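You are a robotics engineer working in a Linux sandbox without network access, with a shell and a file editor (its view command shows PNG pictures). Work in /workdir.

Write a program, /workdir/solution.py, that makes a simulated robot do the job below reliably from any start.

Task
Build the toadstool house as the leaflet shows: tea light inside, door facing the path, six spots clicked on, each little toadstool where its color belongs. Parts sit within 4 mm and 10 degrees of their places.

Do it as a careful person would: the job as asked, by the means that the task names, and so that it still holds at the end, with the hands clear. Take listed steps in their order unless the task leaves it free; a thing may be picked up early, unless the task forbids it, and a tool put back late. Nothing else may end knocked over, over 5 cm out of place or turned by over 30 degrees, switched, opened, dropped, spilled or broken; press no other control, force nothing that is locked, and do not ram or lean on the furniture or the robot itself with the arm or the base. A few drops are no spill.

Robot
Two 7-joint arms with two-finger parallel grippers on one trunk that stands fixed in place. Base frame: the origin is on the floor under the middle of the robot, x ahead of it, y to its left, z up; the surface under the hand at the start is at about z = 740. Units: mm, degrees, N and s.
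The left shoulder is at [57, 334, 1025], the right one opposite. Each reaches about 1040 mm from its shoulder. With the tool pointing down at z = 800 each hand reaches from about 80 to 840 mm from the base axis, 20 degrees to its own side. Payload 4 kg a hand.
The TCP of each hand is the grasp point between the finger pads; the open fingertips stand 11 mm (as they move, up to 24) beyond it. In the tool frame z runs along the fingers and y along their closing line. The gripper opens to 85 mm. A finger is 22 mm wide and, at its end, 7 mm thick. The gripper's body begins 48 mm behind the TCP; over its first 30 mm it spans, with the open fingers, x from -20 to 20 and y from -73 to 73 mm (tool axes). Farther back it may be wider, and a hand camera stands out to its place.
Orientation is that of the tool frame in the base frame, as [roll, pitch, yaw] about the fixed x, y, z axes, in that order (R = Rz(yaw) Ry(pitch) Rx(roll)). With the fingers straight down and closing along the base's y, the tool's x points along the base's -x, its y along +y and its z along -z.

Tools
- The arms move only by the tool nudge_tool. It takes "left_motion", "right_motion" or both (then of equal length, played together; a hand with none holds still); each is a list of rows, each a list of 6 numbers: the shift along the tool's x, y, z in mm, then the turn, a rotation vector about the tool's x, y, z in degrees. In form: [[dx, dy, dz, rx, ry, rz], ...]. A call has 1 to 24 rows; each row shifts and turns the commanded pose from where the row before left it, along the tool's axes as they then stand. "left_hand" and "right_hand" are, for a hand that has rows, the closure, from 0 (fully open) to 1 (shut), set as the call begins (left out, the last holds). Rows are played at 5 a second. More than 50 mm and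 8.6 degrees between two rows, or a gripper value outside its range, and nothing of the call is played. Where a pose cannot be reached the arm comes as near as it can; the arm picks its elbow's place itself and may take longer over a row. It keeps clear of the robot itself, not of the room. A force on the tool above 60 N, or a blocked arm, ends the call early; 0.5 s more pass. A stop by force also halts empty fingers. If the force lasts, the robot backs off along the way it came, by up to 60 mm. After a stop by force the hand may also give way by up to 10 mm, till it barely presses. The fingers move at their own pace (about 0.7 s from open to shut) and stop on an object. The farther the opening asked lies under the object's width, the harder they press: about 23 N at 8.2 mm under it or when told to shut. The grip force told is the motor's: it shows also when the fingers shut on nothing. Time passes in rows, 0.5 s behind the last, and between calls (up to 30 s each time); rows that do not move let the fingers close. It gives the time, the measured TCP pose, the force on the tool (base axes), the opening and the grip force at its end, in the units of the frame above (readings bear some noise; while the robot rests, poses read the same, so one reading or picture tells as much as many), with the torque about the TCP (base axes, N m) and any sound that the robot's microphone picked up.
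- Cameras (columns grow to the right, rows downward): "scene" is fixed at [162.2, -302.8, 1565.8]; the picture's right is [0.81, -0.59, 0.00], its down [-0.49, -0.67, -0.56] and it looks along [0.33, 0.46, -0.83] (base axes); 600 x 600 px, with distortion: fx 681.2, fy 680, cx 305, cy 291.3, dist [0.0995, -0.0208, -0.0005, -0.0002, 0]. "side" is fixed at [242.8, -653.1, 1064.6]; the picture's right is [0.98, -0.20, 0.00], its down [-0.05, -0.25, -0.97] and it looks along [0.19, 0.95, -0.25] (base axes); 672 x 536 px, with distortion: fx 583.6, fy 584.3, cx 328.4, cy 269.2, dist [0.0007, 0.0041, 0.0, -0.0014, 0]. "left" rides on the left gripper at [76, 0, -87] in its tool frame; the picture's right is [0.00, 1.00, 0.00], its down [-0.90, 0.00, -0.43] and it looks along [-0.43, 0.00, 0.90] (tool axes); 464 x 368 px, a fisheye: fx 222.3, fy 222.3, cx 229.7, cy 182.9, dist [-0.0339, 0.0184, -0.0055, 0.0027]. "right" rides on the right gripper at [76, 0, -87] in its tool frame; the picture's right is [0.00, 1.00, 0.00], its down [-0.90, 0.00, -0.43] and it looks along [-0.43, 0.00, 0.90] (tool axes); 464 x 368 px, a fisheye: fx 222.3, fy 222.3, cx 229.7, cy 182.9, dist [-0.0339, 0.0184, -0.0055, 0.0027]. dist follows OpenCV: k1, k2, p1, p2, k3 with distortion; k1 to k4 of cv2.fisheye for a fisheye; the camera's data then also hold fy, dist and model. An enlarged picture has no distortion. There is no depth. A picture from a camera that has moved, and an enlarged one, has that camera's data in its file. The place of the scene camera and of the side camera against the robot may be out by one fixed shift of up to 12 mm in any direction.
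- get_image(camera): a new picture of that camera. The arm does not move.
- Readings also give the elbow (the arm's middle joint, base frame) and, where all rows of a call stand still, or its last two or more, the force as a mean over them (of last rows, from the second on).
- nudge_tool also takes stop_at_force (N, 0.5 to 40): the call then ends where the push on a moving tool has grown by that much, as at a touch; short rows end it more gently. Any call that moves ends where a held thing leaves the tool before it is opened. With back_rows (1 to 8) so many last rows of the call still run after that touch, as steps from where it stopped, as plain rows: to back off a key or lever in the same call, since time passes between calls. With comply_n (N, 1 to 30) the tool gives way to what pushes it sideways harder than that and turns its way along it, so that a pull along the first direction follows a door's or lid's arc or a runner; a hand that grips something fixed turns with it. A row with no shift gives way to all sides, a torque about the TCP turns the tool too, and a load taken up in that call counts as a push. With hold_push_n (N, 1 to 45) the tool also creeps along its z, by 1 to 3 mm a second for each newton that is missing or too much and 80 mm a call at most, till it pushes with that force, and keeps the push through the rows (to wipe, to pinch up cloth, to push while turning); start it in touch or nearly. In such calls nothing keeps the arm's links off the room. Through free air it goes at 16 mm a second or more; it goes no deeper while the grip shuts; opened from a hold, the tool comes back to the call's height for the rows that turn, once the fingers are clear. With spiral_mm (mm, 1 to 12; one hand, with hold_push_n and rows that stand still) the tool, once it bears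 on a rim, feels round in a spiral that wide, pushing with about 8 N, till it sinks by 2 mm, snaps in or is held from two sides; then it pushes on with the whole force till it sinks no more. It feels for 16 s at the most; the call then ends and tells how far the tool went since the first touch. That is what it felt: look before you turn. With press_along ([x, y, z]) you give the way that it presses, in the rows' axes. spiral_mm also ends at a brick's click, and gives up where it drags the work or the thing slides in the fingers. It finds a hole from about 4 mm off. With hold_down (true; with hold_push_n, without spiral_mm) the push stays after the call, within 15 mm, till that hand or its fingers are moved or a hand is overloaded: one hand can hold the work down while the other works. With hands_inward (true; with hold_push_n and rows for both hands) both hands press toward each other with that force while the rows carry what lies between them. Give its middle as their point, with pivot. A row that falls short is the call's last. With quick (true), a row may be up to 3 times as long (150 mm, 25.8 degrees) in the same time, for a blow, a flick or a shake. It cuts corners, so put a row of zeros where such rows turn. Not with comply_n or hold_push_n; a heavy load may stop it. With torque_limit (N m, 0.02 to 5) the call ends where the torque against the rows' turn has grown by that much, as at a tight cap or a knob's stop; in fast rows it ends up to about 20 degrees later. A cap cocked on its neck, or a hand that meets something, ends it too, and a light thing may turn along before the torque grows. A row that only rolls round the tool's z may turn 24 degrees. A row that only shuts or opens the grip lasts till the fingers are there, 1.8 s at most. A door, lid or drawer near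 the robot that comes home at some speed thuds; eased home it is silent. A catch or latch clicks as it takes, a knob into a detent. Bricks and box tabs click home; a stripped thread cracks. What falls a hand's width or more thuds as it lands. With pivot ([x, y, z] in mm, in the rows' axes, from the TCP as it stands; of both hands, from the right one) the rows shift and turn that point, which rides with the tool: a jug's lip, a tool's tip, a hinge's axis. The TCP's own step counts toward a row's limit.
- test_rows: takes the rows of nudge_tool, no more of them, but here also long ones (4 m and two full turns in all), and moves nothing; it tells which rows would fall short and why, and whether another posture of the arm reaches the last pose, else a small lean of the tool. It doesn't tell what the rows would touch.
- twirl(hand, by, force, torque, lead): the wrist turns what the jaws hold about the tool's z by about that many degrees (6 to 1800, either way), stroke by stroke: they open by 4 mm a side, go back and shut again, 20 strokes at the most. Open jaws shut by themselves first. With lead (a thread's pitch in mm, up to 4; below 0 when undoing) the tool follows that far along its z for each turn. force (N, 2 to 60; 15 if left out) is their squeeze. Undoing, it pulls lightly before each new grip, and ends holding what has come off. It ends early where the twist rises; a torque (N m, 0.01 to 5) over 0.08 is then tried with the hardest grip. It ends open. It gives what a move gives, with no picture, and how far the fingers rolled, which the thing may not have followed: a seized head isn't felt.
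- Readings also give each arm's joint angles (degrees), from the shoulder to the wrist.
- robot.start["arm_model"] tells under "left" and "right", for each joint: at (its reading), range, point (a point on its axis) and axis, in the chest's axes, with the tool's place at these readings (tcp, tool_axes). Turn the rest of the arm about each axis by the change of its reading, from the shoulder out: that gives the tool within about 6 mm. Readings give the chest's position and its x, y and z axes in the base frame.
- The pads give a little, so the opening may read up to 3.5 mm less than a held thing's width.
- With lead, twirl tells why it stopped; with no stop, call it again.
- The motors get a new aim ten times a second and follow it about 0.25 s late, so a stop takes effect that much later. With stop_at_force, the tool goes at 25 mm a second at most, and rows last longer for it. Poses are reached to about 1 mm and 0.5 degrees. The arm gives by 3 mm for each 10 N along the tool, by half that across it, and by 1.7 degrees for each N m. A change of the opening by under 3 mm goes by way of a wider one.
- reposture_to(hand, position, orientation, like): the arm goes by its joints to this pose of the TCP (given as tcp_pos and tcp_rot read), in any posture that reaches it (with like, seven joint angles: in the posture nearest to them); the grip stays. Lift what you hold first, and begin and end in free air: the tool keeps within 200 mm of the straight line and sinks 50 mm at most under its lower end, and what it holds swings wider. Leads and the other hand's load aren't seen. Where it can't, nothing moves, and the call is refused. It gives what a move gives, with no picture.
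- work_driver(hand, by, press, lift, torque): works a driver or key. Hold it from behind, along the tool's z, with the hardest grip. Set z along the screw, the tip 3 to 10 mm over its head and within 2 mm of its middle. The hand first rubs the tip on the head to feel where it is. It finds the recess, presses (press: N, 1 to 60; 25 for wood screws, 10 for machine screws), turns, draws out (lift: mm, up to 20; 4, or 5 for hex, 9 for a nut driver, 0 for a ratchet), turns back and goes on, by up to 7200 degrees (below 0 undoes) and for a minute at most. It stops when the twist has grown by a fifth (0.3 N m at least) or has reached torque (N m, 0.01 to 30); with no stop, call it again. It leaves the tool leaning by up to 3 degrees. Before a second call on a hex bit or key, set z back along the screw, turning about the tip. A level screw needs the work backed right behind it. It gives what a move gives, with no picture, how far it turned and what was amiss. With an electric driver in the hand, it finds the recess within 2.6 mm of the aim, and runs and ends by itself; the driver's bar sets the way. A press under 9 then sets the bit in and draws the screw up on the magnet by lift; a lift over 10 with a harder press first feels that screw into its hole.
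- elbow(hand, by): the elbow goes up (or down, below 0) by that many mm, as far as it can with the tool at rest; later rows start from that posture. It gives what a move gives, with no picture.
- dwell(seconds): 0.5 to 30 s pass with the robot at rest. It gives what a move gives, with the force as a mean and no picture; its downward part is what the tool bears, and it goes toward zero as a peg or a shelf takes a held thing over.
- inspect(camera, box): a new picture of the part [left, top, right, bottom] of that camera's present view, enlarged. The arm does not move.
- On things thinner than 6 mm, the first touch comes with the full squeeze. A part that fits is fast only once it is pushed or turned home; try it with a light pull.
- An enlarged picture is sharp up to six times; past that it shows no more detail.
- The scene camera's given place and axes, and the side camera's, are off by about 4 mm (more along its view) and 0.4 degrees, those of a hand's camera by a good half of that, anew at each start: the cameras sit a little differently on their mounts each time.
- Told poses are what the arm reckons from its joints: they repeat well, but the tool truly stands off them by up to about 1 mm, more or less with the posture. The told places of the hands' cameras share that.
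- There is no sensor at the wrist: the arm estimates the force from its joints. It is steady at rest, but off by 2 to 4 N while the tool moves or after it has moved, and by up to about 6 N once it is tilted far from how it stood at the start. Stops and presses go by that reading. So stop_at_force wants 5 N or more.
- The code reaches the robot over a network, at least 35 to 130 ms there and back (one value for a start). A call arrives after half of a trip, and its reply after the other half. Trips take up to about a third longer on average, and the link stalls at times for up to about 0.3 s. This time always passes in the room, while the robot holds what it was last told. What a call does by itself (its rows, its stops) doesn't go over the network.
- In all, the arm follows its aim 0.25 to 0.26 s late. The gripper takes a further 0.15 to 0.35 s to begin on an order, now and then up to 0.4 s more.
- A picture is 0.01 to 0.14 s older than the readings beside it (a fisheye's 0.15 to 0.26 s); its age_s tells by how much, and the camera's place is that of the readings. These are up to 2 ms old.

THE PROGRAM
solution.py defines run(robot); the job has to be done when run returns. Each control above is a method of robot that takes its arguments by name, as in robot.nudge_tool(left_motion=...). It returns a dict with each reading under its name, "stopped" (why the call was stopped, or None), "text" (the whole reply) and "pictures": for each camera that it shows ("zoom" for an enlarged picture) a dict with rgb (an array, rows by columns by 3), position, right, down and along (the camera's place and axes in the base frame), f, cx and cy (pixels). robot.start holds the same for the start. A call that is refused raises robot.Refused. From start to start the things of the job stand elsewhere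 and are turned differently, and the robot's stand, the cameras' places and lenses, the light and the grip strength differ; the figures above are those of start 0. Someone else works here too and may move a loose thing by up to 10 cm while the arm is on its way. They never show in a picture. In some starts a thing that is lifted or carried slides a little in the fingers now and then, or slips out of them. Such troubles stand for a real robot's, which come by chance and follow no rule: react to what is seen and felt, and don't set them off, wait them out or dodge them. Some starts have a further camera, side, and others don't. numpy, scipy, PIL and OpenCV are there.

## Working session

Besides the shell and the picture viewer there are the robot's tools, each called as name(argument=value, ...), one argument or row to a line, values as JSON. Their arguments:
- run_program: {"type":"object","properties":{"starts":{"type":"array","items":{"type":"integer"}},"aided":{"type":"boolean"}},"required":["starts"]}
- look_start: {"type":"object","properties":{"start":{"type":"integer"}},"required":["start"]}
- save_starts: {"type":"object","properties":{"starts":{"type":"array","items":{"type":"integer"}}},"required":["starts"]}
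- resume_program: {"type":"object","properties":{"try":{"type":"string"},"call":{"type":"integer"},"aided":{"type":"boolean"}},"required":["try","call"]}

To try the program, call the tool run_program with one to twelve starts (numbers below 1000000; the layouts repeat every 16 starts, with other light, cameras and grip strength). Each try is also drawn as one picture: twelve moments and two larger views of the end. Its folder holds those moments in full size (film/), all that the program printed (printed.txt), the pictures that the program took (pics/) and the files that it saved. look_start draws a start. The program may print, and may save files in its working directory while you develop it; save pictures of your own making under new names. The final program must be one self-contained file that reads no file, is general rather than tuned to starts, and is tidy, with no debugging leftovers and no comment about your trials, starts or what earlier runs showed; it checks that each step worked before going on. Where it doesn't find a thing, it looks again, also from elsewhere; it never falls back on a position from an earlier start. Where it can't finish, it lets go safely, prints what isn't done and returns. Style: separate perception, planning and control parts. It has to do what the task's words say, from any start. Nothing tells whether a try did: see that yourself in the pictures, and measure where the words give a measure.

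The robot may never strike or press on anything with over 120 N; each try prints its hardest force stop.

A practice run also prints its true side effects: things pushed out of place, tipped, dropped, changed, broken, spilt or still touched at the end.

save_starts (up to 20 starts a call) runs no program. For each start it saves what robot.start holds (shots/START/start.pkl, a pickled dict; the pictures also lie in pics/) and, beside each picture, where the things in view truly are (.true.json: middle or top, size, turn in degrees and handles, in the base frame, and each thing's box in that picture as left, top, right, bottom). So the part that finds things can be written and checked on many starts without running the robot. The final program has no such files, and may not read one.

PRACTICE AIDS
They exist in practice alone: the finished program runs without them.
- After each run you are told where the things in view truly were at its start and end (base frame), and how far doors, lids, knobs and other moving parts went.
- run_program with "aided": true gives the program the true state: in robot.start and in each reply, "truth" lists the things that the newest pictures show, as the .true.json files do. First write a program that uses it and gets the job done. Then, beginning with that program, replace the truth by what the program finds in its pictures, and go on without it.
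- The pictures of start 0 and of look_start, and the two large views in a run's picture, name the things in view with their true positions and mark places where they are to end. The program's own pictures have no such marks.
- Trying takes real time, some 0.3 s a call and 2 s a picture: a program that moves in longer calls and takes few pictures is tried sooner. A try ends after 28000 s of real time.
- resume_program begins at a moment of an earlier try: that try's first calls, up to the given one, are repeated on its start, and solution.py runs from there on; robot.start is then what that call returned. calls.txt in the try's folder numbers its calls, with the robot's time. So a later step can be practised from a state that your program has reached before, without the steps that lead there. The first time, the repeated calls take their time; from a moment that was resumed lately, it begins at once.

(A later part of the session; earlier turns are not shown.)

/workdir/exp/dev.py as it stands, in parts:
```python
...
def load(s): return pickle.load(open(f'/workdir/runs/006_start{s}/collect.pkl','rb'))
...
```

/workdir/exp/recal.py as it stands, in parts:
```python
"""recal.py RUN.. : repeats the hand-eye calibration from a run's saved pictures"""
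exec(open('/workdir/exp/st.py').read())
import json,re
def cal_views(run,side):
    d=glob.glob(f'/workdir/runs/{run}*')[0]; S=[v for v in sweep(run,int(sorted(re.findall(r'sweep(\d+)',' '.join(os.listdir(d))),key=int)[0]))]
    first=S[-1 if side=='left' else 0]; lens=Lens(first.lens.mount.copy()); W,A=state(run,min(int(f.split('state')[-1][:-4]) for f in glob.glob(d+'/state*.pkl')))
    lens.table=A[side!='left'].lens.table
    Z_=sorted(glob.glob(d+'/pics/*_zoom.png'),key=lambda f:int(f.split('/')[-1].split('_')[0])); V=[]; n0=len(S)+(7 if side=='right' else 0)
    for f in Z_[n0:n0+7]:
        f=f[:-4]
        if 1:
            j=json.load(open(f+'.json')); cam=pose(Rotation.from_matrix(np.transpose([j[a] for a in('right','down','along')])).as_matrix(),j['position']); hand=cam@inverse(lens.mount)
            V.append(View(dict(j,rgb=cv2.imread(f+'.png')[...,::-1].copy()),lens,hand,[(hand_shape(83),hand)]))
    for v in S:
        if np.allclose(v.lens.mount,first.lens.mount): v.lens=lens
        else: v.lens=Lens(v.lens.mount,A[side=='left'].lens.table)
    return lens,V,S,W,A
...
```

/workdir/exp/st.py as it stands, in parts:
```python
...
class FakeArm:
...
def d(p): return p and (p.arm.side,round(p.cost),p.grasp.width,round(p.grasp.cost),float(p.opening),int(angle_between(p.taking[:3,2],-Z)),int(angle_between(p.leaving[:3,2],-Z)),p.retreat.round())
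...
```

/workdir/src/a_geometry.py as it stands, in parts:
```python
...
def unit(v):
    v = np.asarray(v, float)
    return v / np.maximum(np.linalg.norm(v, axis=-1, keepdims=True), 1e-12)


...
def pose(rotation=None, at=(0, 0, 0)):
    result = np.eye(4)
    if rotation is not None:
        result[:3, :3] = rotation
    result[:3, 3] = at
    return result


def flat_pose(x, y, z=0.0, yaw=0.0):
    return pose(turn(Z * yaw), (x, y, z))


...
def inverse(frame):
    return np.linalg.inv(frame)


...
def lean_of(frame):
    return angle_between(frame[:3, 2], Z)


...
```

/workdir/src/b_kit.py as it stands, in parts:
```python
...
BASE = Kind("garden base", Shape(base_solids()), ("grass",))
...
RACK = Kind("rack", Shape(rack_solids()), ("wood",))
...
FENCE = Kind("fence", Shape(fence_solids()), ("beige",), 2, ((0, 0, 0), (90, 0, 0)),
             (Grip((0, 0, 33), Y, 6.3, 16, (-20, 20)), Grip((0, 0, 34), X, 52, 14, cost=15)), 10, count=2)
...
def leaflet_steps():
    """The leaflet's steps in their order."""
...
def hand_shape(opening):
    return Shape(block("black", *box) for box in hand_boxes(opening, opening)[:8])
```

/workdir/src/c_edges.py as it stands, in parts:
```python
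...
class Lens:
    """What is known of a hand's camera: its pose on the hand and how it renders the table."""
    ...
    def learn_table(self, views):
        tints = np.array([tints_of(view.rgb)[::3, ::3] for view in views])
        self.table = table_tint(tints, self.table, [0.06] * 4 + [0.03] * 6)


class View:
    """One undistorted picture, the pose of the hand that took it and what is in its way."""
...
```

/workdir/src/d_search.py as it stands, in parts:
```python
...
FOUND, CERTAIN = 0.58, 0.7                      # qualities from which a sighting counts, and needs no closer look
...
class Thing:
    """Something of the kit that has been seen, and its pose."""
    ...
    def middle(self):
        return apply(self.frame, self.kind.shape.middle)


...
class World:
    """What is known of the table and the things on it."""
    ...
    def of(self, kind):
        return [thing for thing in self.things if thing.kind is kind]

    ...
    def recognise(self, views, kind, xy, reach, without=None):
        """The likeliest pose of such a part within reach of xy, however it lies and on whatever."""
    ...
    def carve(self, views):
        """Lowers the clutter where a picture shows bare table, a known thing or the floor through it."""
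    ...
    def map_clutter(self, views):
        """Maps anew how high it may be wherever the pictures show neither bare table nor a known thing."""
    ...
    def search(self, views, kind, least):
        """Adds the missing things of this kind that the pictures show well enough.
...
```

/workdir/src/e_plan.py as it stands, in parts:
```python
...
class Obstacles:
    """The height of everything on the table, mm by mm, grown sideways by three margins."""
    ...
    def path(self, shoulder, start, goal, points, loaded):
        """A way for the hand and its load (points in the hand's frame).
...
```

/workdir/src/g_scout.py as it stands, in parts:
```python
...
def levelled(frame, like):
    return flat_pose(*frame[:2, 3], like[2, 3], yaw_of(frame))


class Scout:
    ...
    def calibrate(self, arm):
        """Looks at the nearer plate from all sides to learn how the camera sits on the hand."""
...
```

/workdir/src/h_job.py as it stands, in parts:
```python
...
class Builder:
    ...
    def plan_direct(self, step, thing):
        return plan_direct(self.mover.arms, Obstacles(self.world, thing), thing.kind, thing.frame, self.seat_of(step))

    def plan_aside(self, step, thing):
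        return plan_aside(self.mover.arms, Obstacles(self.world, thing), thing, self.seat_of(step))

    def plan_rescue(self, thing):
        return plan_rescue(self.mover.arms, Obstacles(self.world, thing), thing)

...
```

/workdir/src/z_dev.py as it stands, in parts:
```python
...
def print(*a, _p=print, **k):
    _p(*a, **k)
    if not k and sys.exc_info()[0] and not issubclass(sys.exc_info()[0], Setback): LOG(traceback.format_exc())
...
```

View /workdir/runs/022_start240/film.png

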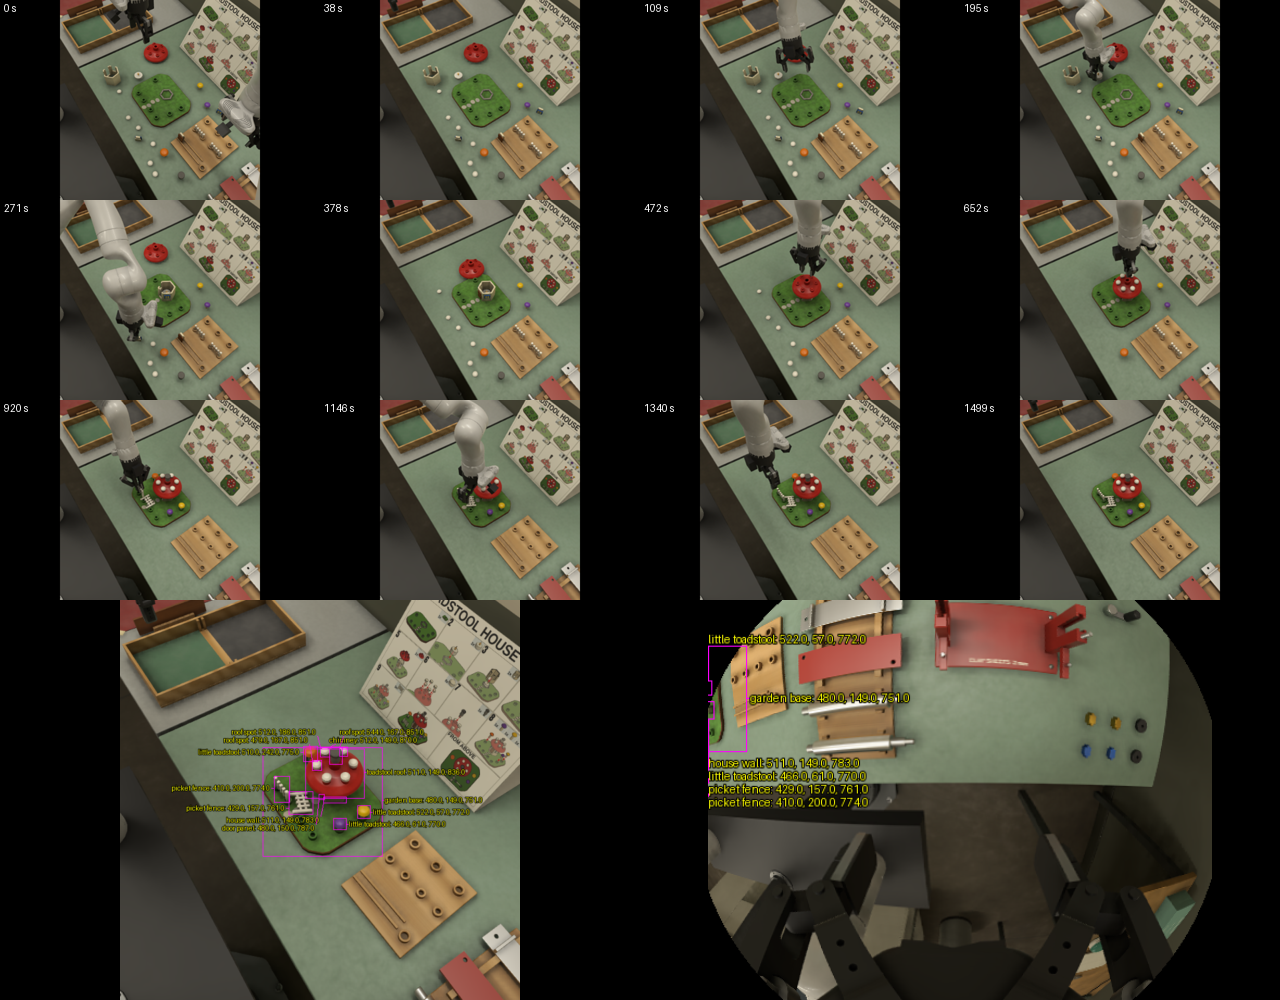

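```bash
cd /workdir; cat mont.py | head -20; grep -n "" runs/022_start240/calls.txt | sed -n '440,472p;531,600p' | awk '{printf "%s %s %s | ", $1,$2,$4}' | cut -c1-3500; echo; ls runs/022_start240/pics | grep png | tr '\n' ' ' | tail -c 2600
```

```text
import sys
from PIL import Image
def mont(files,out,cols=2,size=None):
    ims=[Image.open(f).convert('RGB') if isinstance(f,str) else Image.fromarray(f) for f in files]
    if size: ims=[i.resize((size,int(i.height*size/i.width)),Image.LANCZOS) for i in ims]
    w=max(i.width for i in ims);h=max(i.height for i in ims)
    rows=(len(ims)+cols-1)//cols
    W=Image.new('RGB',(w*cols,h*rows))
    for k,i in enumerate(ims): W.paste(i,(w*(k%cols),h*(k//cols)))
    W.save(out)
if __name__=='__main__':
    mont(sys.argv[4:],sys.argv[1],int(sys.argv[2]),int(sys.argv[3]) or None)
440:440 743.3 nudge_tool | 441:441 743.4 inspect | 442:442 744.1 test_rows | 443:443 747.2 nudge_tool | 444:444 747.3 inspect | 445:445 748.1 test_rows | 446:446 749.3 nudge_tool | 447:447 751.7 nudge_tool | 448:448 753.7 nudge_tool | 449:449 755.3 nudge_tool | 450:450 761.3 nudge_tool | 451:451 762.9 nudge_tool | 452:452 763.0 inspect | 453:453 763.2 inspect | 454:454 766.1 nudge_tool | 455:455 766.2 inspect | 456:456 766.3 inspect | 457:457 767.2 nudge_tool | 458:458 769.3 nudge_tool | 459:459 771.1 nudge_tool | 460:460 772.9 nudge_tool | 461:461 773.0 inspect | 462:462 774.0 test_rows | 463:463 777.7 nudge_tool | 464:464 777.8 inspect | 465:465 778.6 test_rows | 466:466 779.8 nudge_tool | 467:467 782.0 nudge_tool | 468:468 783.9 nudge_tool | 469:469 785.3 nudge_tool | 470:470 791.0 nudge_tool | 471:471 795.2 nudge_tool | 472:472 798.2 nudge_tool | 531:531 928.6 nudge_tool | 532:532 930.6 nudge_tool | 533:533 931.6 nudge_tool | 534:534 939.2 reposture_to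 | 535:535 944.6 nudge_tool | 536:536 946.8 nudge_tool | 537:537 947.8 nudge_tool | 538:538 952.2 nudge_tool | 539:539 953.2 nudge_tool | 540:540 953.3 inspect | 541:541 954.2 nudge_tool | 542:542 956.3 nudge_tool | 543:543 958.5 nudge_tool | 544:544 960.3 nudge_tool | 545:545 963.4 nudge_tool | 546:546 966.4 nudge_tool | 547:547 966.5 inspect | 548:548 969.0 nudge_tool | 549:549 969.1 inspect | 550:550 971.5 nudge_tool | 551:551 971.6 inspect | 552:552 974.1 nudge_tool | 553:553 974.2 inspect | 554:554 976.5 nudge_tool | 555:555 976.6 inspect | 556:556 979.1 nudge_tool | 557:557 979.2 inspect | 558:558 981.5 nudge_tool | 559:559 981.6 inspect | 560:560 984.1 nudge_tool | 561:561 984.2 inspect | 562:562 986.6 nudge_tool | 563:563 986.7 inspect | 564:564 991.6 nudge_tool | 565:565 994.7 nudge_tool | 566:566 994.8 inspect | 567:567 997.5 nudge_tool | 568:568 997.6 inspect | 569:569 999.9 nudge_tool | 570:570 1000.0 inspect | 571:571 1002.4 nudge_tool | 572:572 1002.5 inspect | 573:573 1004.8 nudge_tool | 574:574 1004.9 inspect | 575:575 1007.6 nudge_tool | 576:576 1007.8 inspect | 577:577 1010.1 nudge_tool | 578:578 1010.2 inspect | 579:579 1012.9 nudge_tool | 580:580 1013.0 inspect | 581:581 1015.3 nudge_tool | 582:582 1015.4 inspect | 583:583 1033.1 test_rows | 584:584 1037.0 nudge_tool | 585:585 1037.1 inspect | 586:586 1037.8 test_rows | 587:587 1039.0 nudge_tool | 588:588 1041.4 nudge_tool | 589:589 1043.4 nudge_tool | 590:590 1044.8 nudge_tool | 591:591 1049.2 nudge_tool | 592:592 1049.3 inspect | 593:593 1049.5 inspect | 594:594 1052.2 nudge_tool | 595:595 1053.2 nudge_tool | 596:596 1053.2 inspect | 597:597 1056.3 nudge_tool | 598:598 1056.4 inspect | 599:599 1061.7 nudge_tool | 600:600 1062.7 nudge_tool | 

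293_zoom.png 294_zoom.png 296_zoom.png 297_zoom.png 303_zoom.png 306_zoom.png 313_zoom.png 314_zoom.png 316_zoom.png 317_zoom.png 322_zoom.png 326_zoom.png 333_zoom.png 334_zoom.png 336_zoom.png 337_zoom.png 342_zoom.png 346_zoom.png 354_zoom.png 355_zoom.png 357_zoom.png 358_zoom.png 363_zoom.png 366_zoom.png 374_zoom.png 375_zoom.png 377_zoom.png 378_zoom.png 383_zoom.png 386_zoom.png 394_zoom.png 395_zoom.png 397_zoom.png 398_zoom.png 403_zoom.png 406_zoom.png 415_zoom.png 416_zoom.png 418_zoom.png 419_zoom.png 424_zoom.png 427_zoom.png 434_zoom.png 435_zoom.png 438_zoom.png 446_zoom.png 454_zoom.png 455_zoom.png 457_zoom.png 458_zoom.png 463_zoom.png 466_zoom.png 474_zoom.png 475_zoom.png 477_zoom.png 478_zoom.png 483_zoom.png 486_zoom.png 494_zoom.png 495_zoom.png 498_zoom.png 499_zoom.png 504_zoom.png 507_zoom.png 516_zoom.png 518_zoom.png 520_zoom.png 522_zoom.png 525_zoom.png 527_zoom.png 529_zoom.png 531_zoom.png 533_zoom.png 536_zoom.png 538_zoom.png 540_zoom.png 542_zoom.png 544_zoom.png 546_zoom.png 548_zoom.png 550_zoom.png 552_zoom.png 555_zoom.png 557_zoom.png 559_zoom.png 561_zoom.png 564_zoom.png 573_zoom.png 574_zoom.png 586_zoom.png 593_zoom.png 596_zoom.png 598_zoom.png 600_zoom.png 602_zoom.png 604_zoom.png 606_zoom.png 608_zoom.png 610_zoom.png 613_zoom.png 615_zoom.png 617_zoom.png 619_zoom.png 621_zoom.png 623_zoom.png 625_zoom.png 627_zoom.png 629_zoom.png 633_zoom.png 640_zoom.png 641_zoom.png 644_zoom.png 646_zoom.png 649_zoom.png 656_zoom.png 663_zoom.png 664_zoom.png 668_zoom.png 670_zoom.png 673_zoom.png 680_zoom.png 687_zoom.png 688_zoom.png 690_zoom.png 691_zoom.png 696_zoom.png 698_zoom.png 701_zoom.png 703_zoom.png 705_zoom.png 708_zoom.png 710_zoom.png 712_zoom.png 714_zoom.png 716_zoom.png 718_zoom.png 720_zoom.png 722_zoom.png 724_zoom.png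 727_zoom.png 729_zoom.png 732_zoom.png 734_zoom.png 736_zoom.png 738_zoom.png 740_zoom.png 742_zoom.png 744_zoom.png 746_zoom.png 748_zoom.png 750_zoom.png 752_zoom.png 756_zoom.png 758_zoom.png 760_zoom.png 762_zoom.png 765_zoom.png 767_zoom.png 769_zoom.png 771_zoom.png 773_zoom.png 775_zoom.png 777_zoom.png 779_zoom.png 781_zoom.png 784_zoom.png 786_zoom.png 788_zoom.png 790_zoom.png 792_zoom.png 794_zoom.png 797_zoom.png 799_zoom.png 801_zoom.png 803_zoom.png 805_zoom.png 807_zoom.png 809_zoom.png 812_zoom.png 814_zoom.png 816_zoom.png 818_zoom.png 821_zoom.png 823_zoom.png 825_zoom.png 827_zoom.png 829_zoom.png 832_zoom.png 834_zoom.png 836_zoom.png 838_zoom.png 840_zoom.png 842_zoom.png 844_zoom.png 846_zoom.png 848_zoom.png 850_zoom.png 852_zoom.png 854_zoom.png 856_zoom.png 
```

```bash
cd /workdir/runs/022_start240/pics; python3 /workdir/mont.py /tmp/m.png 4 330 555_zoom.png 557_zoom.png 559_zoom.png 561_zoom.png 564_zoom.png 573_zoom.png 574_zoom.png 586_zoom.png 633_zoom.png 640_zoom.png 641_zoom.png 644_zoom.png 646_zoom.png 649_zoom.png 656_zoom.png 756_zoom.png
```

```text
(no output)
```

View /tmp/m.png

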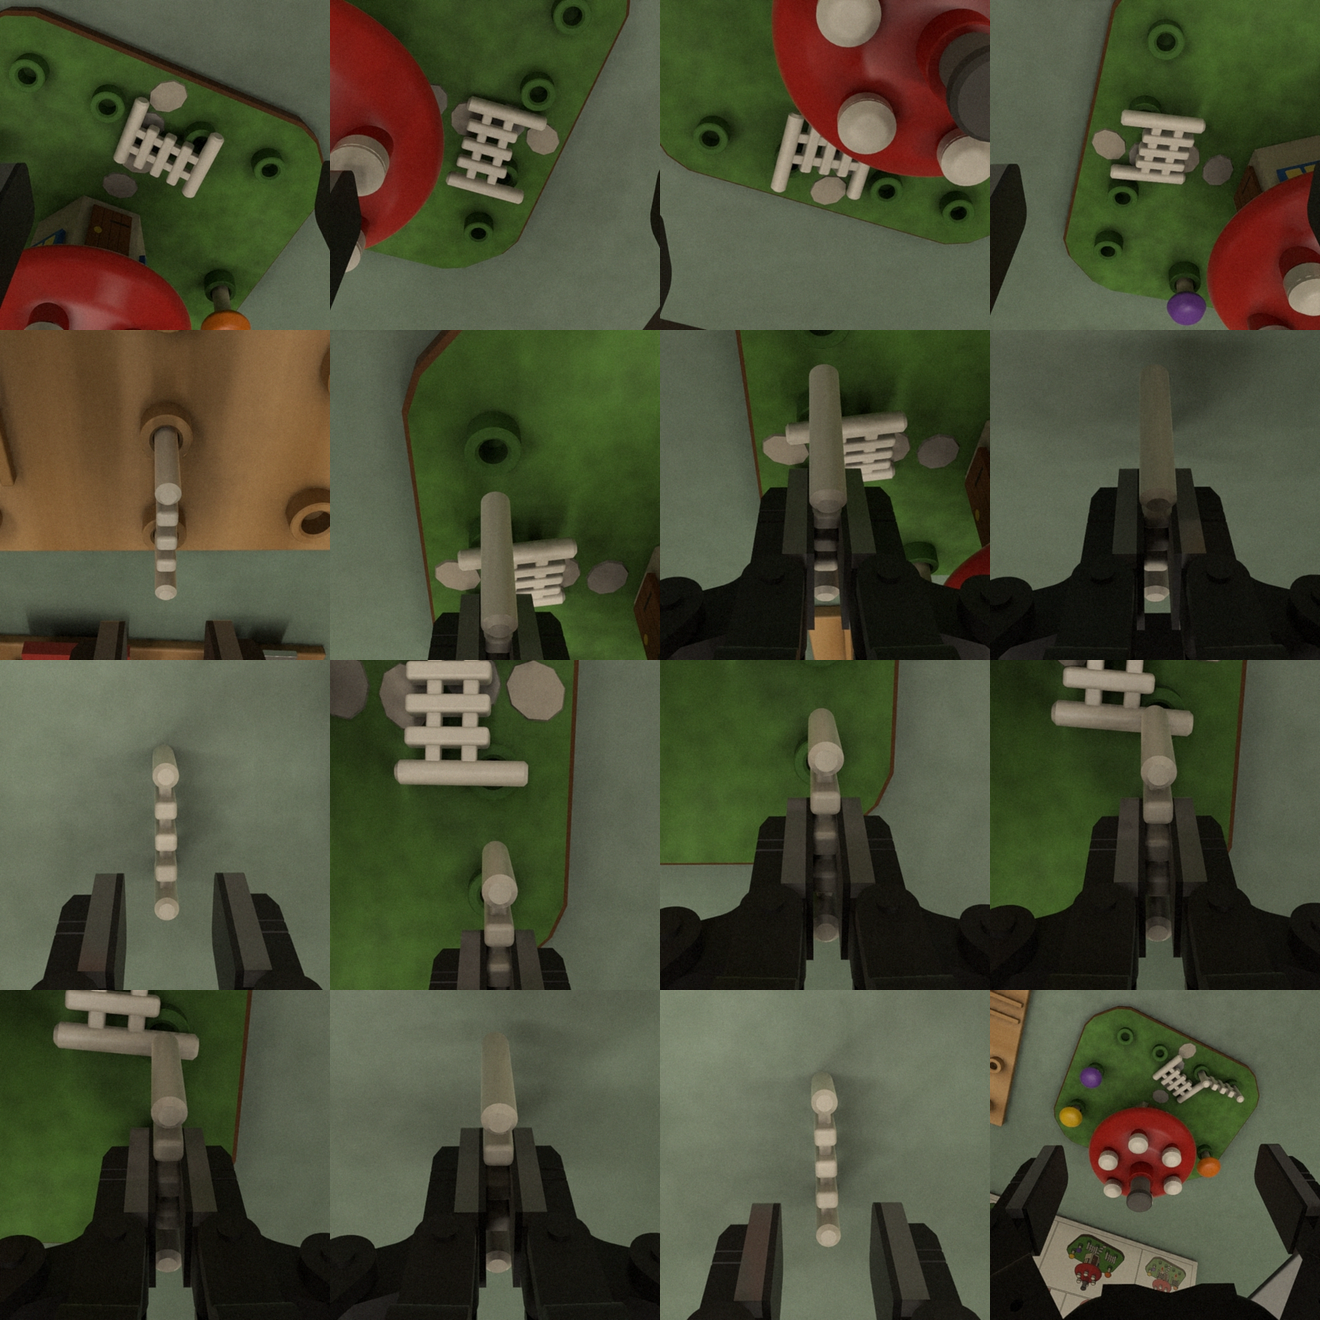

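```bash
cd /workdir; sed -n 1,135p src/c_edges.py; cat runs/022_start240/pics/555_zoom.json; echo; cat exp/st.py
```

```text
# =============================================================================
# Perception: pictures, and fitting a model to their edges
# =============================================================================

# Colours against the table's: mean and spread of log(red/green), log(blue/green), log(brightness).
TINTS = {"table": ((0, -0.01, -0.15), (0.028, 0.04, 0.4)),
         "wood": ((0.37, -0.36, -0.15), (0.06, 0.085, 0.4)),
         "grass": ((-0.24, -0.57, -0.55), (0.06, 0.11, 0.4)),
         "white": ((0.13, 0.05, 0.25), (0.04, 0.06, 0.35)),
         "stone": ((0.13, 0.04, 0.0), (0.04, 0.06, 0.3)),
         "slate": ((0.14, 0.03, -0.55), (0.035, 0.05, 0.27)),
         "beige": ((0.17, -0.11, -0.2), (0.05, 0.09, 0.5)),
         "brown": ((0.6, -0.4, -1.2), (0.13, 0.15, 0.45)),
         "blue": ((-0.3, 0.55, -0.85), (0.2, 0.22, 0.4)),
         "pane": ((0.17, -0.55, -0.2), (0.07, 0.25, 0.4)),
         "red": ((1.1, 0, -0.55), (0.3, 0.11, 0.35)),
         "orange": ((0.66, -0.9, -0.35), (0.09, 0.3, 0.3)),
         "yellow": ((0.29, -1.3, -0.25), (0.08, 0.4, 0.3)),
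         "purple": ((0.5, 0.78, -0.3), (0.12, 0.17, 0.3))}
COLOURS = sorted(TINTS)
GROUNDS = ("table", "wood", "grass")


def tints_of(rgb):
    red, green, blue = cv2.split(np.log(cv2.GaussianBlur(rgb.astype(np.float32), (0, 0), 1.0) + 4))
    return np.dstack([red - green, blue - green, (red + green + blue) / 3])


def table_tint(tints, guess, widths):
    """The commonest bright tint near a guess, and its brightness."""
    tints = tints.reshape(-1, 3)[::7]
    tints = tints[tints[:, 2] > 4.3] if np.any(tints[:, 2] > 4.3) else tints
    for width in widths:
        weights = np.exp(-0.5 * np.sum((tints[:, :2] - guess[:2]) ** 2, 1) / width ** 2)
        guess = (weights @ tints + 100 * np.asarray(guess)) / (weights.sum() + 100)
    return guess


@dataclass
class Lens:
    """What is known of a hand's camera: its pose on the hand and how it renders the table."""
    mount: np.ndarray
    table: tuple = (-0.07, -0.19, 5.0)

    def learn_table(self, views):
        tints = np.array([tints_of(view.rgb)[::3, ::3] for view in views])
        self.table = table_tint(tints, self.table, [0.06] * 4 + [0.03] * 6)


class View:
    """One undistorted picture, the pose of the hand that took it and what is in its way."""

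    def __init__(self, picture, lens, hand, screens=()):
        self.rgb, self.lens, self.hand, self.screens = picture["rgb"], lens, hand, list(screens)
        self.f, self.centre = picture["f"], np.array([picture["cx"], picture["cy"]])
        self.size = np.array(self.rgb.shape[1::-1])

    @property
    def camera(self):
        return self.hand @ self.lens.mount

    @property
    def eye(self):
        return self.camera[:3, 3]

    def tone(self):
        return cv2.GaussianBlur(np.log(self.rgb.astype(np.float32) + 25), (0, 0), 0.8)

    def evidence(self):
        """For each colour and pixel: from -1 (it is not that colour) to 1 (it is)."""
        tints = tints_of(self.rgb)
        tints -= table_tint(tints, self.lens.table, [0.025] * 4)
        likelihood = {}
        for colour, (mean, spread) in TINTS.items():
            distance = np.sum(((tints - np.float32(mean)) / np.float32(spread)) ** 2, 2)
            likelihood[colour] = -0.5 * distance - np.float32(np.log(np.prod(spread)))
        odds = [likelihood[colour] - np.max([likelihood[g] for g in GROUNDS if g != colour], 0).clip(1)
                for colour in COLOURS]
        return np.tanh(np.array(odds) / 2).astype(np.float16)

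    def shows(self, colours):
        return np.max([self.evidence[COLOURS.index(colour)] for colour in colours], 0) > 0

    def project(self, points):
        camera = self.camera
        local = (points - camera[:3, 3]) @ camera[:3, :3]
        return self.centre + self.f * local[..., :2] / np.maximum(local[..., 2:], 1.0)

    def inside(self, pixels, margin=0):
        return np.all((pixels >= margin) & (pixels <= self.size - 1 - margin), axis=-1)

    def scale(self, point):
        """Pixels per mm at that point."""
        return self.f / max((point - self.eye) @ self.camera[:3, 2], 1.0)

    def outline_mask(self, bodies, grow=0.0):
        """The pixels that these bodies (shape, frame) cover, grown by some mm."""
        mask = np.zeros(self.rgb.shape[:2], np.uint8)
        for shape, frame in bodies:
            for solid in shape.solids:
                corners = apply(frame, solid.rings.reshape(-1, 3))
                hull = cv2.convexHull(np.round(self.project(corners)).astype(np.int32))
                cv2.fillConvexPoly(mask, hull, 1)
                if grow:
                    cv2.polylines(mask, [hull], True, 1, int(np.clip(2 * grow * self.scale(corners[0]), 1, 40)))
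        return mask > 0


def hidden(eye, points, bodies, slack=0.6):
    """Which points are screened from the eye by one of the bodies (shape, frame)."""
    rays = points - eye
    lengths = np.linalg.norm(rays, axis=1)
    result = np.zeros(len(points), bool)
    for shape, frame in bodies:
        to_middle = apply(frame, shape.middle) - eye
        near = np.flatnonzero(~result & (np.linalg.norm(np.cross(rays, to_middle), axis=1) < shape.radius * lengths))
        if not len(near):
            continue
        corners = shape.triangles - apply(inverse(frame), eye)
        facing = np.sum(shape.area_vectors * corners[:, 0], 1) < 0
        corners, normals = corners[facing], shape.area_vectors[facing]
        direction = (rays[near] @ frame[:3, :3]).astype(np.float32)
        sides = np.cross(corners, np.roll(corners, -1, 1)).astype(np.float32)
        ray, face = np.nonzero((direction @ sides[:, 0].T < 0) & (direction @ sides[:, 1].T < 0)
                               & (direction @ sides[:, 2].T < 0))
        share = np.sum(normals[face] * corners[face, 0], 1) / np.sum(normals[face] * direction[ray], 1)
        result[near[ray[(1 - share) * lengths[near[ray]] > slack]]] = True
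    return result


def edge_samples(view, shape, frame, others=(), most=350):
    """Points on the model's visible edges (model frame) and their normals in the picture."""
    eye = apply(inverse(frame), view.eye)
{"position": [305.8, 110.8, 960.9], "right": [-0.414, 0.9102, -0.0039], "down": [0.8217, 0.3756, 0.4287], "along": [0.3916, 0.1744, -0.9035], "f": 593.2, "cx": 230.9, "cy": 141.0, "age_s": 0.235}
import os
exec(open('/workdir/exp/fits.py').read().split("if __name__")[0])
class FakeArm:
    def __init__(s,side,m,t):
        s.side=side; s.shoulder=np.array([57.,334. if side=='left' else -334.,1025.]); s.hand=s.aim=pose(DOWN,(330,1.6*s.shoulder[1],1050)); s.lens=Lens(m,t); s.parked=True; s.refused=[]; s.load=None; s.width=85
def state(run,n):
    s=pickle.load(open(glob.glob(f'/workdir/runs/{run}'+('' if os.path.isdir('/workdir/runs/'+run) else '*')+f'/state{n}.pkl')[0],'rb')); W=World(740); W.clutter=s['clutter']
    W.things=[Thing(KINDS[n],*r) for n,*r in s['things']]
    return W,[FakeArm(side,a[0],a[1]) for side,a in zip(('left','right'),s['arms'])]
def sweep(run,n): return [unpack(v) for v in pickle.load(open(glob.glob(f'/workdir/runs/{run}*/sweep{n}.pkl')[0],'rb'))]
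def hmap(W,path='/tmp/h.png'):
    o=Obstacles(W); im=cv2.applyColorMap(np.clip((o.layers[1]-739)*3,0,255).astype(np.uint8)[::-1,::-1].copy(),cv2.COLORMAP_TURBO); cv2.imwrite(path,im); return im[...,::-1]
def near_views(V,p,n=4): return sorted([v for v in V if v.inside(v.project(p))],key=lambda v:np.abs(v.project(p)-v.size/2).max())[:n]
def d(p): return p and (p.arm.side,round(p.cost),p.grasp.width,round(p.grasp.cost),float(p.opening),int(angle_between(p.taking[:3,2],-Z)),int(angle_between(p.leaving[:3,2],-Z)),p.retreat.round())
def why(A,o,t,n=8):
    R=[]; ev=o.near_eaves(t.middle)
    for g in grasps_of(t.kind):
        H=equivalents(t.kind,t.frame)@g.hand; c=np.min([pose_costs(a,H,.15) for a in A],0); ok=(angle_between(H[:,:3,2],-Z)<68)&(np.abs(H[:,2,1])<.6)
        P,room=hand_points(g.width,g.width+5)
        for k in np.flatnonzero(ok):
            pl=apply(H[k],P); cells=o.cells(pl); tops=o.layers[1][cells]
            if ev: tops=np.where(pl[:,2]<o.roof[2,3]+3.5,o.layers_under_roof[1][cells],tops)
            need=tops+room-pl[:,2]; j=need.argmax()
            R.append((round(float(need[j]),1),g.width,round(g.cost),round(float(c[k])) if np.isfinite(c[k]) else None,int(angle_between(H[k,:3,2],-Z)),round(float(H[k,2,1]),2),P[j].round(),round(float(tops[j]))))
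    for w in sorted({r[1] for r in R}):
        for r in sorted([r for r in R if r[1]==w],key=lambda r:r[0])[:n]: print(r)
def world_of_examine(D):
    W=World(740); W.clutter=D['clutter'].astype(float); W.things=[Thing(KINDS[n],*r) for n,*r in D['things']]; return W
def first_world(run):
    W,A=state(run,min(int(f.split('state')[-1][:-4]) for f in glob.glob(f'/workdir/runs/{run}*/state*.pkl'))); V=sweep(run,42)
    for v in V:
        a=min(A,key=lambda a:np.linalg.norm(a.lens.mount[:3,3]-v.lens.mount[:3,3])+1000*((v.hand[1,3]>100)!=(a.side=='left'))); v.lens=a.lens
    return W,A,V
```

```bash
cd /workdir; sed -n 1,40p exp/fits.py; ls runs/022_start240/pics | grep png | head -50 | tr '\n' ' '; grep -n "def calibrate" -A32 src/c_edges.py
```

```text
"""fits.py RUN n n n ... : overlays of logged fits -> /tmp/o.png"""
exec(open('/workdir/exp/dev.py').read())
KINDS={k.name:k for k in (BASE,RACK,*PARTS)}
def body(b): return (KINDS[b[0]].shape if isinstance(b[0],str) else hand_shape(b[0]),b[1])
def unpack(v,lens=None):
    return View(dict(rgb=cv2.imdecode(v['png'],1),f=v['f'],cx=v['centre'][0],cy=v['centre'][1]),lens or Lens(v['mount'],v['table']),v['hand'],[body(b) for b in v['screens']])
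def fits(run):
    out={}
    with open(glob.glob(f'/workdir/runs/{run}*/fits.pkl')[0],'rb') as f:
        while True:
            try: d=pickle.load(f)
            except EOFError: break
            d['views']=[unpack(v) for v in d['views']]; d['others']=[body(b) for b in d['others']]; d['shape']=KINDS[d['kind']].shape if d['kind'] else None; out[d['n']]=d
    return out
def draw(d,raw=False):
    v=d['views'][0]; sc=2; im=cv2.resize(v.rgb,None,fx=sc,fy=sc,interpolation=cv2.INTER_CUBIC)
    if not raw:
        P=edge_samples(v,d['shape'],d['fit'],d['others'],1500)[0][::2]
        for p in v.project(apply(d['fit'],P)): cv2.circle(im,tuple(np.round(((p+.5)*sc-.5)*8).astype(int)),8,(0,255,255),-1,cv2.LINE_AA,3)
    cv2.putText(im,'%d %s %.2f'%(d['n'],d['ctx'],d['support']),(10,40),0,1.2,(255,255,0),2); return im
if __name__=='__main__' and len(sys.argv)>2 and sys.argv[0].endswith('fits.py'):
    F=fits(sys.argv[1]); ims=[draw(F[int(a.rstrip('r'))],a.endswith('r')) for a in sys.argv[2:]]
    mont(ims,'/tmp/o.png',min(len(ims),3) if len(ims)!=4 else 2,520 if len(ims)>4 or len(ims)==3 else 700)
000_left.png 000_right.png 000_scene.png 000_side.png 001_left.png 002_right.png 009_zoom.png 011_zoom.png 014_zoom.png 016_zoom.png 018_zoom.png 021_zoom.png 023_zoom.png 025_zoom.png 028_zoom.png 032_zoom.png 034_zoom.png 037_zoom.png 039_zoom.png 041_zoom.png 044_zoom.png 046_zoom.png 048_zoom.png 051_zoom.png 055_zoom.png 057_zoom.png 060_zoom.png 062_zoom.png 065_zoom.png 067_zoom.png 070_zoom.png 074_zoom.png 077_zoom.png 079_zoom.png 081_zoom.png 084_zoom.png 086_zoom.png 088_zoom.png 094_zoom.png 102_zoom.png 103_zoom.png 105_zoom.png 106_zoom.png 112_zoom.png 115_zoom.png 123_zoom.png 124_zoom.png 127_zoom.png 128_zoom.png 133_zoom.png 232:def calibrate(lens, views, shape, frame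):
233-    """Corrects the camera's pose on the hand so that views of one thing from all sides agree.
234-
235-    Returns the thing's pose and how well the views bear it out.
236-    """
237-    told, first = lens.mount, frame
238-    marks = np.array([(x, y, shape.middle[2]) for x in (-80, 0, 80) for y in (-80, 0, 80)])
239-    prior = np.array([2, 2, 4, 0.2, 0.2, 0.2, 9, 9, 1.5, 0.03, 0.03, 5])
240-
241-    def poses(by):
242-        return told @ small_motion(by[:6]), first @ small_motion(by[6:])
243-
244-    def errors(by):
245-        mount, place = poses(by)
246-        misses = [apply(inverse(view.hand @ mount) @ place, marks) - seen for view, seen in zip(views, sightings)]
247-        return np.r_[np.ravel(misses) / 0.7, by / prior]
248-
249-    def fitted(view, along):
250-        axes = pose(view.camera[:3, :3], frame[:3, 3])
251-        spread = (doubt, doubt, doubt, 0.25, 0.25, 0.7)
252-        return fit_edges([view], shape, shifted(frame, along * axes[:3, 2]), spread, axes)
253-
254-    solution = np.zeros(12)
255-    for doubt, depths in ((2.5, (-8, -4, 0, 4, 8)), (1.5, (-3, 0, 3)), (0.8, (0,))):
256-        fits = [max((fitted(view, depth) for depth in depths), key=lambda fit: fit.support) for view in views]
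257-        sightings = [apply(inverse(view.camera) @ fit.frame, marks) for view, fit in zip(views, fits)]
258-        solution = optimize.least_squares(errors, solution, loss="soft_l1").x
259-        lens.mount, frame = poses(solution)
260-    return frame, np.mean([fit.support for fit in fits])
```

```bash
cd /workdir; cat > exp/replay.py <<'EOF'
"""exec -> Pics(run): views from the pictures of a final-build run"""
import json
exec(open('/workdir/exp/st.py').read())
from PIL import Image
NOMINAL=pose(np.array([[0,1,0],unit(np.array([-.9,0,-.43])),unit(np.array([-.43,0,.9]))]).T,(76,0,-87))
class Pics:
    def __init__(s,run):
        s.dir=glob.glob(f'/workdir/runs/{run}*/pics')[0]; s.ns=sorted(int(os.path.basename(f)[:3]) for f in glob.glob(s.dir+'/*_zoom.png'))
        s.lens={k:Lens(NOMINAL.copy()) for k in ('left','right')}
    def view(s,n,side,width=85):
        j=json.load(open(f'{s.dir}/{n:03d}_zoom.json')); j['rgb']=np.array(Image.open(f'{s.dir}/{n:03d}_zoom.png').convert('RGB'))
        cam=pose(Rotation.from_matrix(np.transpose([j[a] for a in ('right','down','along')])).as_matrix(),j['position']); hand=cam@inverse(NOMINAL)
        return View(j,s.lens[side],hand,[(hand_shape(width-2),hand)])
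    def sweep(s,first):
        k=s.ns.index(first); return [s.view(n,'right' if i<9 else 'left') for i,n in enumerate(s.ns[k:k+18])]
    def start(s):
        V=s.sweep(s.ns[0]); W=World(740)
        s.lens['right'].learn_table(V[:9]); s.lens['left'].learn_table(V[9:])
        for kind in (BASE,RACK): W.search(V,kind,FOUND)
        W.of(BASE)[0].built=True
        for side,ns in (('left',s.ns[18:25]),('right',s.ns[25:32])):
            sh=np.array([57,334 if side=='left' else -334]); plate=min(W.things,key=lambda t:np.linalg.norm(t.middle[:2]-sh))
            f,sup=calibrate(s.lens[side],[s.view(n,side) for n in ns],plate.kind.shape,plate.frame); plate.frame=levelled(f,flat_pose(0,0,740)); print(side,sup)
        return W,[FakeArm(k,l.mount,l.table) for k,l in s.lens.items()]
def build_upto(W,ks):
    S=leaflet_steps()
    for k in ks: W.things.append(Thing(S[k].kind,W.of(S[k].onto)[0].frame@S[k].seat,built=True))
    return S
EOF
cat > /tmp/t1.py <<'EOF'
exec(open('/workdir/exp/replay.py').read())
P=Pics('022_start240'); W,A=P.start(); S=build_upto(W,range(16))
V=P.sweep(516); W.map_clutter(V)
V4=[P.view(n,'left') for n in (555,557,559,561)]
t=W.recognise(V4,FENCE,np.array([425,150.]),30); print('before',t.quality,t.rest,t.middle,lean_of(t.frame)); t.examined=True; W.things.append(t); W.search(V,FENCE,.6); W.map_clutter(V); W.carve(V4)
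pickle.dump(dict(clutter=W.clutter,edge=W.edge,things=[(x.kind.name,x.frame,x.rest,x.quality,x.built) for x in W.things],done={k:2+k for k in range(16)},arms=[(a.lens.mount,a.lens.table,False,[]) for a in A]),open('/workdir/runs/022_start240/state516.pkl','wb'))
for k in (16,17):
    seat=W.of(BASE)[0].frame@S[k].seat; o=Obstacles(W,t)
    print(k,seat[:3,3],d(plan_direct(A,o,FENCE,t.frame,seat)),d(plan_aside(A,o,t,seat)))
print('rescue',d(plan_rescue(A,Obstacles(W,t),t)))
W.things=[x for x in W.things if x.built or x.kind is RACK]; build_upto(W,[16])
V4=[P.view(n,'left') for n in (756,758,760,762)]
t=W.recognise(V4,FENCE,np.array([429,157.]),30); print('after',t.quality,t.rest,t.middle,lean_of(t.frame)); W.things.append(t)
seat=W.of(BASE)[0].frame@S[17].seat; o=Obstacles(W,t)
print(d(plan_direct(A,o,FENCE,t.frame,seat)),d(plan_aside(A,o,t,seat)),d(plan_rescue(A,o,t)))
pickle.dump(dict(clutter=W.clutter,edge=W.edge,things=[(x.kind.name,x.frame,x.rest,x.quality,x.built) for x in W.things],done={k:2+k for k in range(17)},arms=[(a.lens.mount,a.lens.table,False,[]) for a in A]),open('/workdir/runs/022_start240/state700.pkl','wb'))
EOF
OMP_NUM_THREADS=1 python3 /tmp/t1.py 2>&1 | tail -20
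```

```text
left 0.8458634
right 0.8478986
before 0.7681957085038766 1 [420.94 160.13 764.09] 95.34984731079712
16 [410.74 199.29 752.5 ] None None
17 [410.9   99.29 752.5 ] None None
rescue ('left', 40, 8, 40, 24.0, 0, 0, array([ 0., -0., 60.]))
after 0.8655939741506578 1 [430.13 156.51 761.17] 103.20738247875478
None None None
```

```bash
cd /workdir; grep -h REVIEW runs/018_*/log.txt runs/020_*/log.txt runs/021_*/log.txt | sed "s/[()',]//g; s/REVIEW//" | awk '{printf "%s: ", $2; for(i=4;i<=NF;i+=2) printf "%s ", $i; print ""}' | cut -c1-140; grep -h REVIEW runs/021_*/log.txt | cut -c1-400; ls runs/021_*
```

```text
c429: 0.78 l wall windo windo door roof spot spot spot spot spot spot chimn purpl yello orang fence fence 
c454: 0.83 l wall windo windo door roof spot spot spot spot spot spot chimn purpl yello orang fence fence 
c540: 0.84 l wall windo windo door roof spot spot spot spot spot spot chimn purpl yello orang fence fence 
c485: 0.79 l wall windo windo door roof spot spot spot spot spot spot chimn purpl yello orang fence fence 
c567: 0.82 l wall windo windo door roof spot spot spot spot spot spot chimn purpl yello orang fence fence 
c611: 0.85 l wall windo windo door roof spot spot spot spot spot spot chimn purpl yello orang fence fence 
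c425: 0.83 l wall windo windo door roof spot spot spot spot spot spot chimn purpl yello orang fence fence 
c475: 0.83 l wall windo windo door roof spot spot spot spot spot spot chimn purpl yello orang fence fence 
c506: 0.81 l wall windo windo door roof spot spot spot spot spot spot chimn purpl yello orang fence fence 
c430: 0.82 l wall windo windo door roof spot spot spot spot spot spot chimn purpl yello orang fence fence 
c552: 0.82 l wall windo windo door roof spot spot spot spot spot spot chimn purpl yello orang fence fence 
c523: 0.79 l wall windo windo door roof spot spot spot spot spot spot chimn purpl yello orang fence fence 
c656: 0.76 l wall windo windo door roof spot spot spot spot spot spot chimn purpl yello orang fence fence 
c688: 0.82 l wall windo windo door roof spot spot spot spot spot spot chimn purpl yello orang fence fence 
c918: 0.84 l wall windo windo door roof spot spot spot spot spot spot chimn purpl yello orang fence fence 
c752: 0.8 l wall windo windo door roof spot spot spot spot spot spot chimn purpl yello orang fence fence 
c940: 0.8 l wall windo windo door roof spot spot spot spot spot spot chimn purpl yello orang fence fence 
c1018: 0.75 l wall windo windo door roof spot spot spot spot spot spot chimn purpl yello orang fence fence 
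c849: 0.84 l wall windo windo door roof spot spot spot spot spot spot chimn purpl yello orang fence fence 
c370: 0.83 l wall windo windo door roof spot spot spot spot spot spot chimn purpl yello orang fence fence 
1934 c370 REVIEW [('garde', 0.83), ('tea l', 0.0), ('wall', 0.21), ('windo', 0.0), ('windo', 0.0), ('door', 0.0), ('roof', 0.8), ('spot', 0.85), ('spot', 0.81), ('spot', 0.84), ('spot', 0.85), ('spot', 0.82), ('spot', 0.84), ('chimn', 0.79), ('purpl', 0.89), ('yello', 0.9), ('orang', 0.88), ('fence', 0.82), ('fence', 0.82)]
calls.txt
film
film.png
fits.pkl
house.png
log.txt
pics
printed.txt
solution.py
state127.pkl
state146.pkl
state166.pkl
state186.pkl
state2.pkl
state205.pkl
state225.pkl
state245.pkl
state264.pkl
state284.pkl
state303.pkl
state323.pkl
state342.pkl
state59.pkl
state80.pkl
sweep127.pkl
sweep51.pkl
```

```bash
cd /workdir; grep -h REVIEW runs/018_*/log.txt runs/020_*/log.txt | sed "s/tea l/tea/; s/[]()[',]//g; s/REVIEW//" | awk '{for(i=4;i<=NF;i+=2) printf "%s ", $i; print ""}' | cut -c1-140
```

```text
0.78 0.0 0.19 0.0 0.0 0.25 0.76 0.84 0.83 0.85 0.83 0.82 0.84 0.81 0.86 0.89 0.83 0.78 0.8 
0.83 0.0 0.16 0.0 0.0 0.23 0.8 0.85 0.85 0.84 0.84 0.85 0.85 0.85 0.86 0.87 0.85 0.81 0.81 
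0.84 0.0 0.1 0.0 0.0 0.0 0.81 0.86 0.85 0.85 0.85 0.84 0.85 0.86 0.91 0.9 0.87 0.81 0.82 
0.79 0.0 0.05 0.0 0.0 0.23 0.82 0.85 0.86 0.85 0.83 0.85 0.87 0.87 0.9 0.88 0.85 0.81 0.83 
0.82 0.0 0.02 0.0 0.0 0.0 0.8 0.86 0.83 0.83 0.85 0.84 0.86 0.87 0.86 0.88 0.86 0.8 0.85 
0.85 0.0 0.14 0.0 0.0 0.0 0.81 0.84 0.83 0.84 0.85 0.82 0.85 0.84 0.92 0.89 0.84 0.82 0.84 
0.83 0.0 0.01 0.0 0.0 0.13 0.81 0.84 0.84 0.84 0.86 0.84 0.85 0.89 0.86 0.83 0.88 0.82 0.84 
0.83 0.0 0.19 0.0 0.0 0.0 0.81 0.88 0.82 0.85 0.87 0.83 0.85 0.84 0.91 0.89 0.88 0.8 0.79 
0.81 0.0 0.0 0.0 0.0 0.33 0.81 0.85 0.85 0.84 0.82 0.84 0.85 0.88 0.88 0.89 0.85 0.79 0.81 
0.82 0.0 0.0 0.0 0.0 0.06 0.82 0.85 0.85 0.85 0.84 0.85 0.86 0.87 0.89 0.92 0.85 0.82 0.83 
0.82 0.0 0.09 0.0 0.0 0.19 0.8 0.84 0.85 0.82 0.82 0.83 0.83 0.86 0.89 0.91 0.86 0.81 0.82 
0.79 0.0 0.0 0.0 0.0 0.2 0.77 0.78 0.81 0.75 0.81 0.83 0.81 0.81 0.87 0.87 0.81 0.82 0.82 
0.76 0.0 0.0 0.0 0.0 0.12 0.77 0.84 0.81 0.82 0.83 0.81 0.86 0.83 0.86 0.86 0.87 0.79 0.81 
0.82 0.0 0.0 0.0 0.0 0.0 0.83 0.85 0.84 0.82 0.86 0.85 0.85 0.87 0.88 0.89 0.89 0.82 0.86 
0.84 0.0 0.19 0.0 0.0 0.0 0.78 0.84 0.82 0.84 0.83 0.81 0.83 0.85 0.79 0.89 0.83 0.79 0.8 
0.8 0.0 0.0 0.0 0.0 0.22 0.81 0.85 0.85 0.84 0.84 0.84 0.86 0.86 0.88 0.91 0.83 0.82 0.81 
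0.8 0.0 0.15 0.0 0.0 0.12 0.8 0.87 0.84 0.84 0.84 0.85 0.86 0.85 0.88 0.91 0.87 0.83 0.8 
0.75 0.0 0.0 0.0 0.0 0.0 0.73 0.79 0.81 0.81 0.8 0.8 0.74 0.69 0.81 0.86 0.78 0.78 0.79 
0.84 0.0 0.13 0.0 0.0 0.0 0.84 0.86 0.85 0.84 0.84 0.85 0.84 0.9 0.85 0.89 0.87 0.84 0.83 
```

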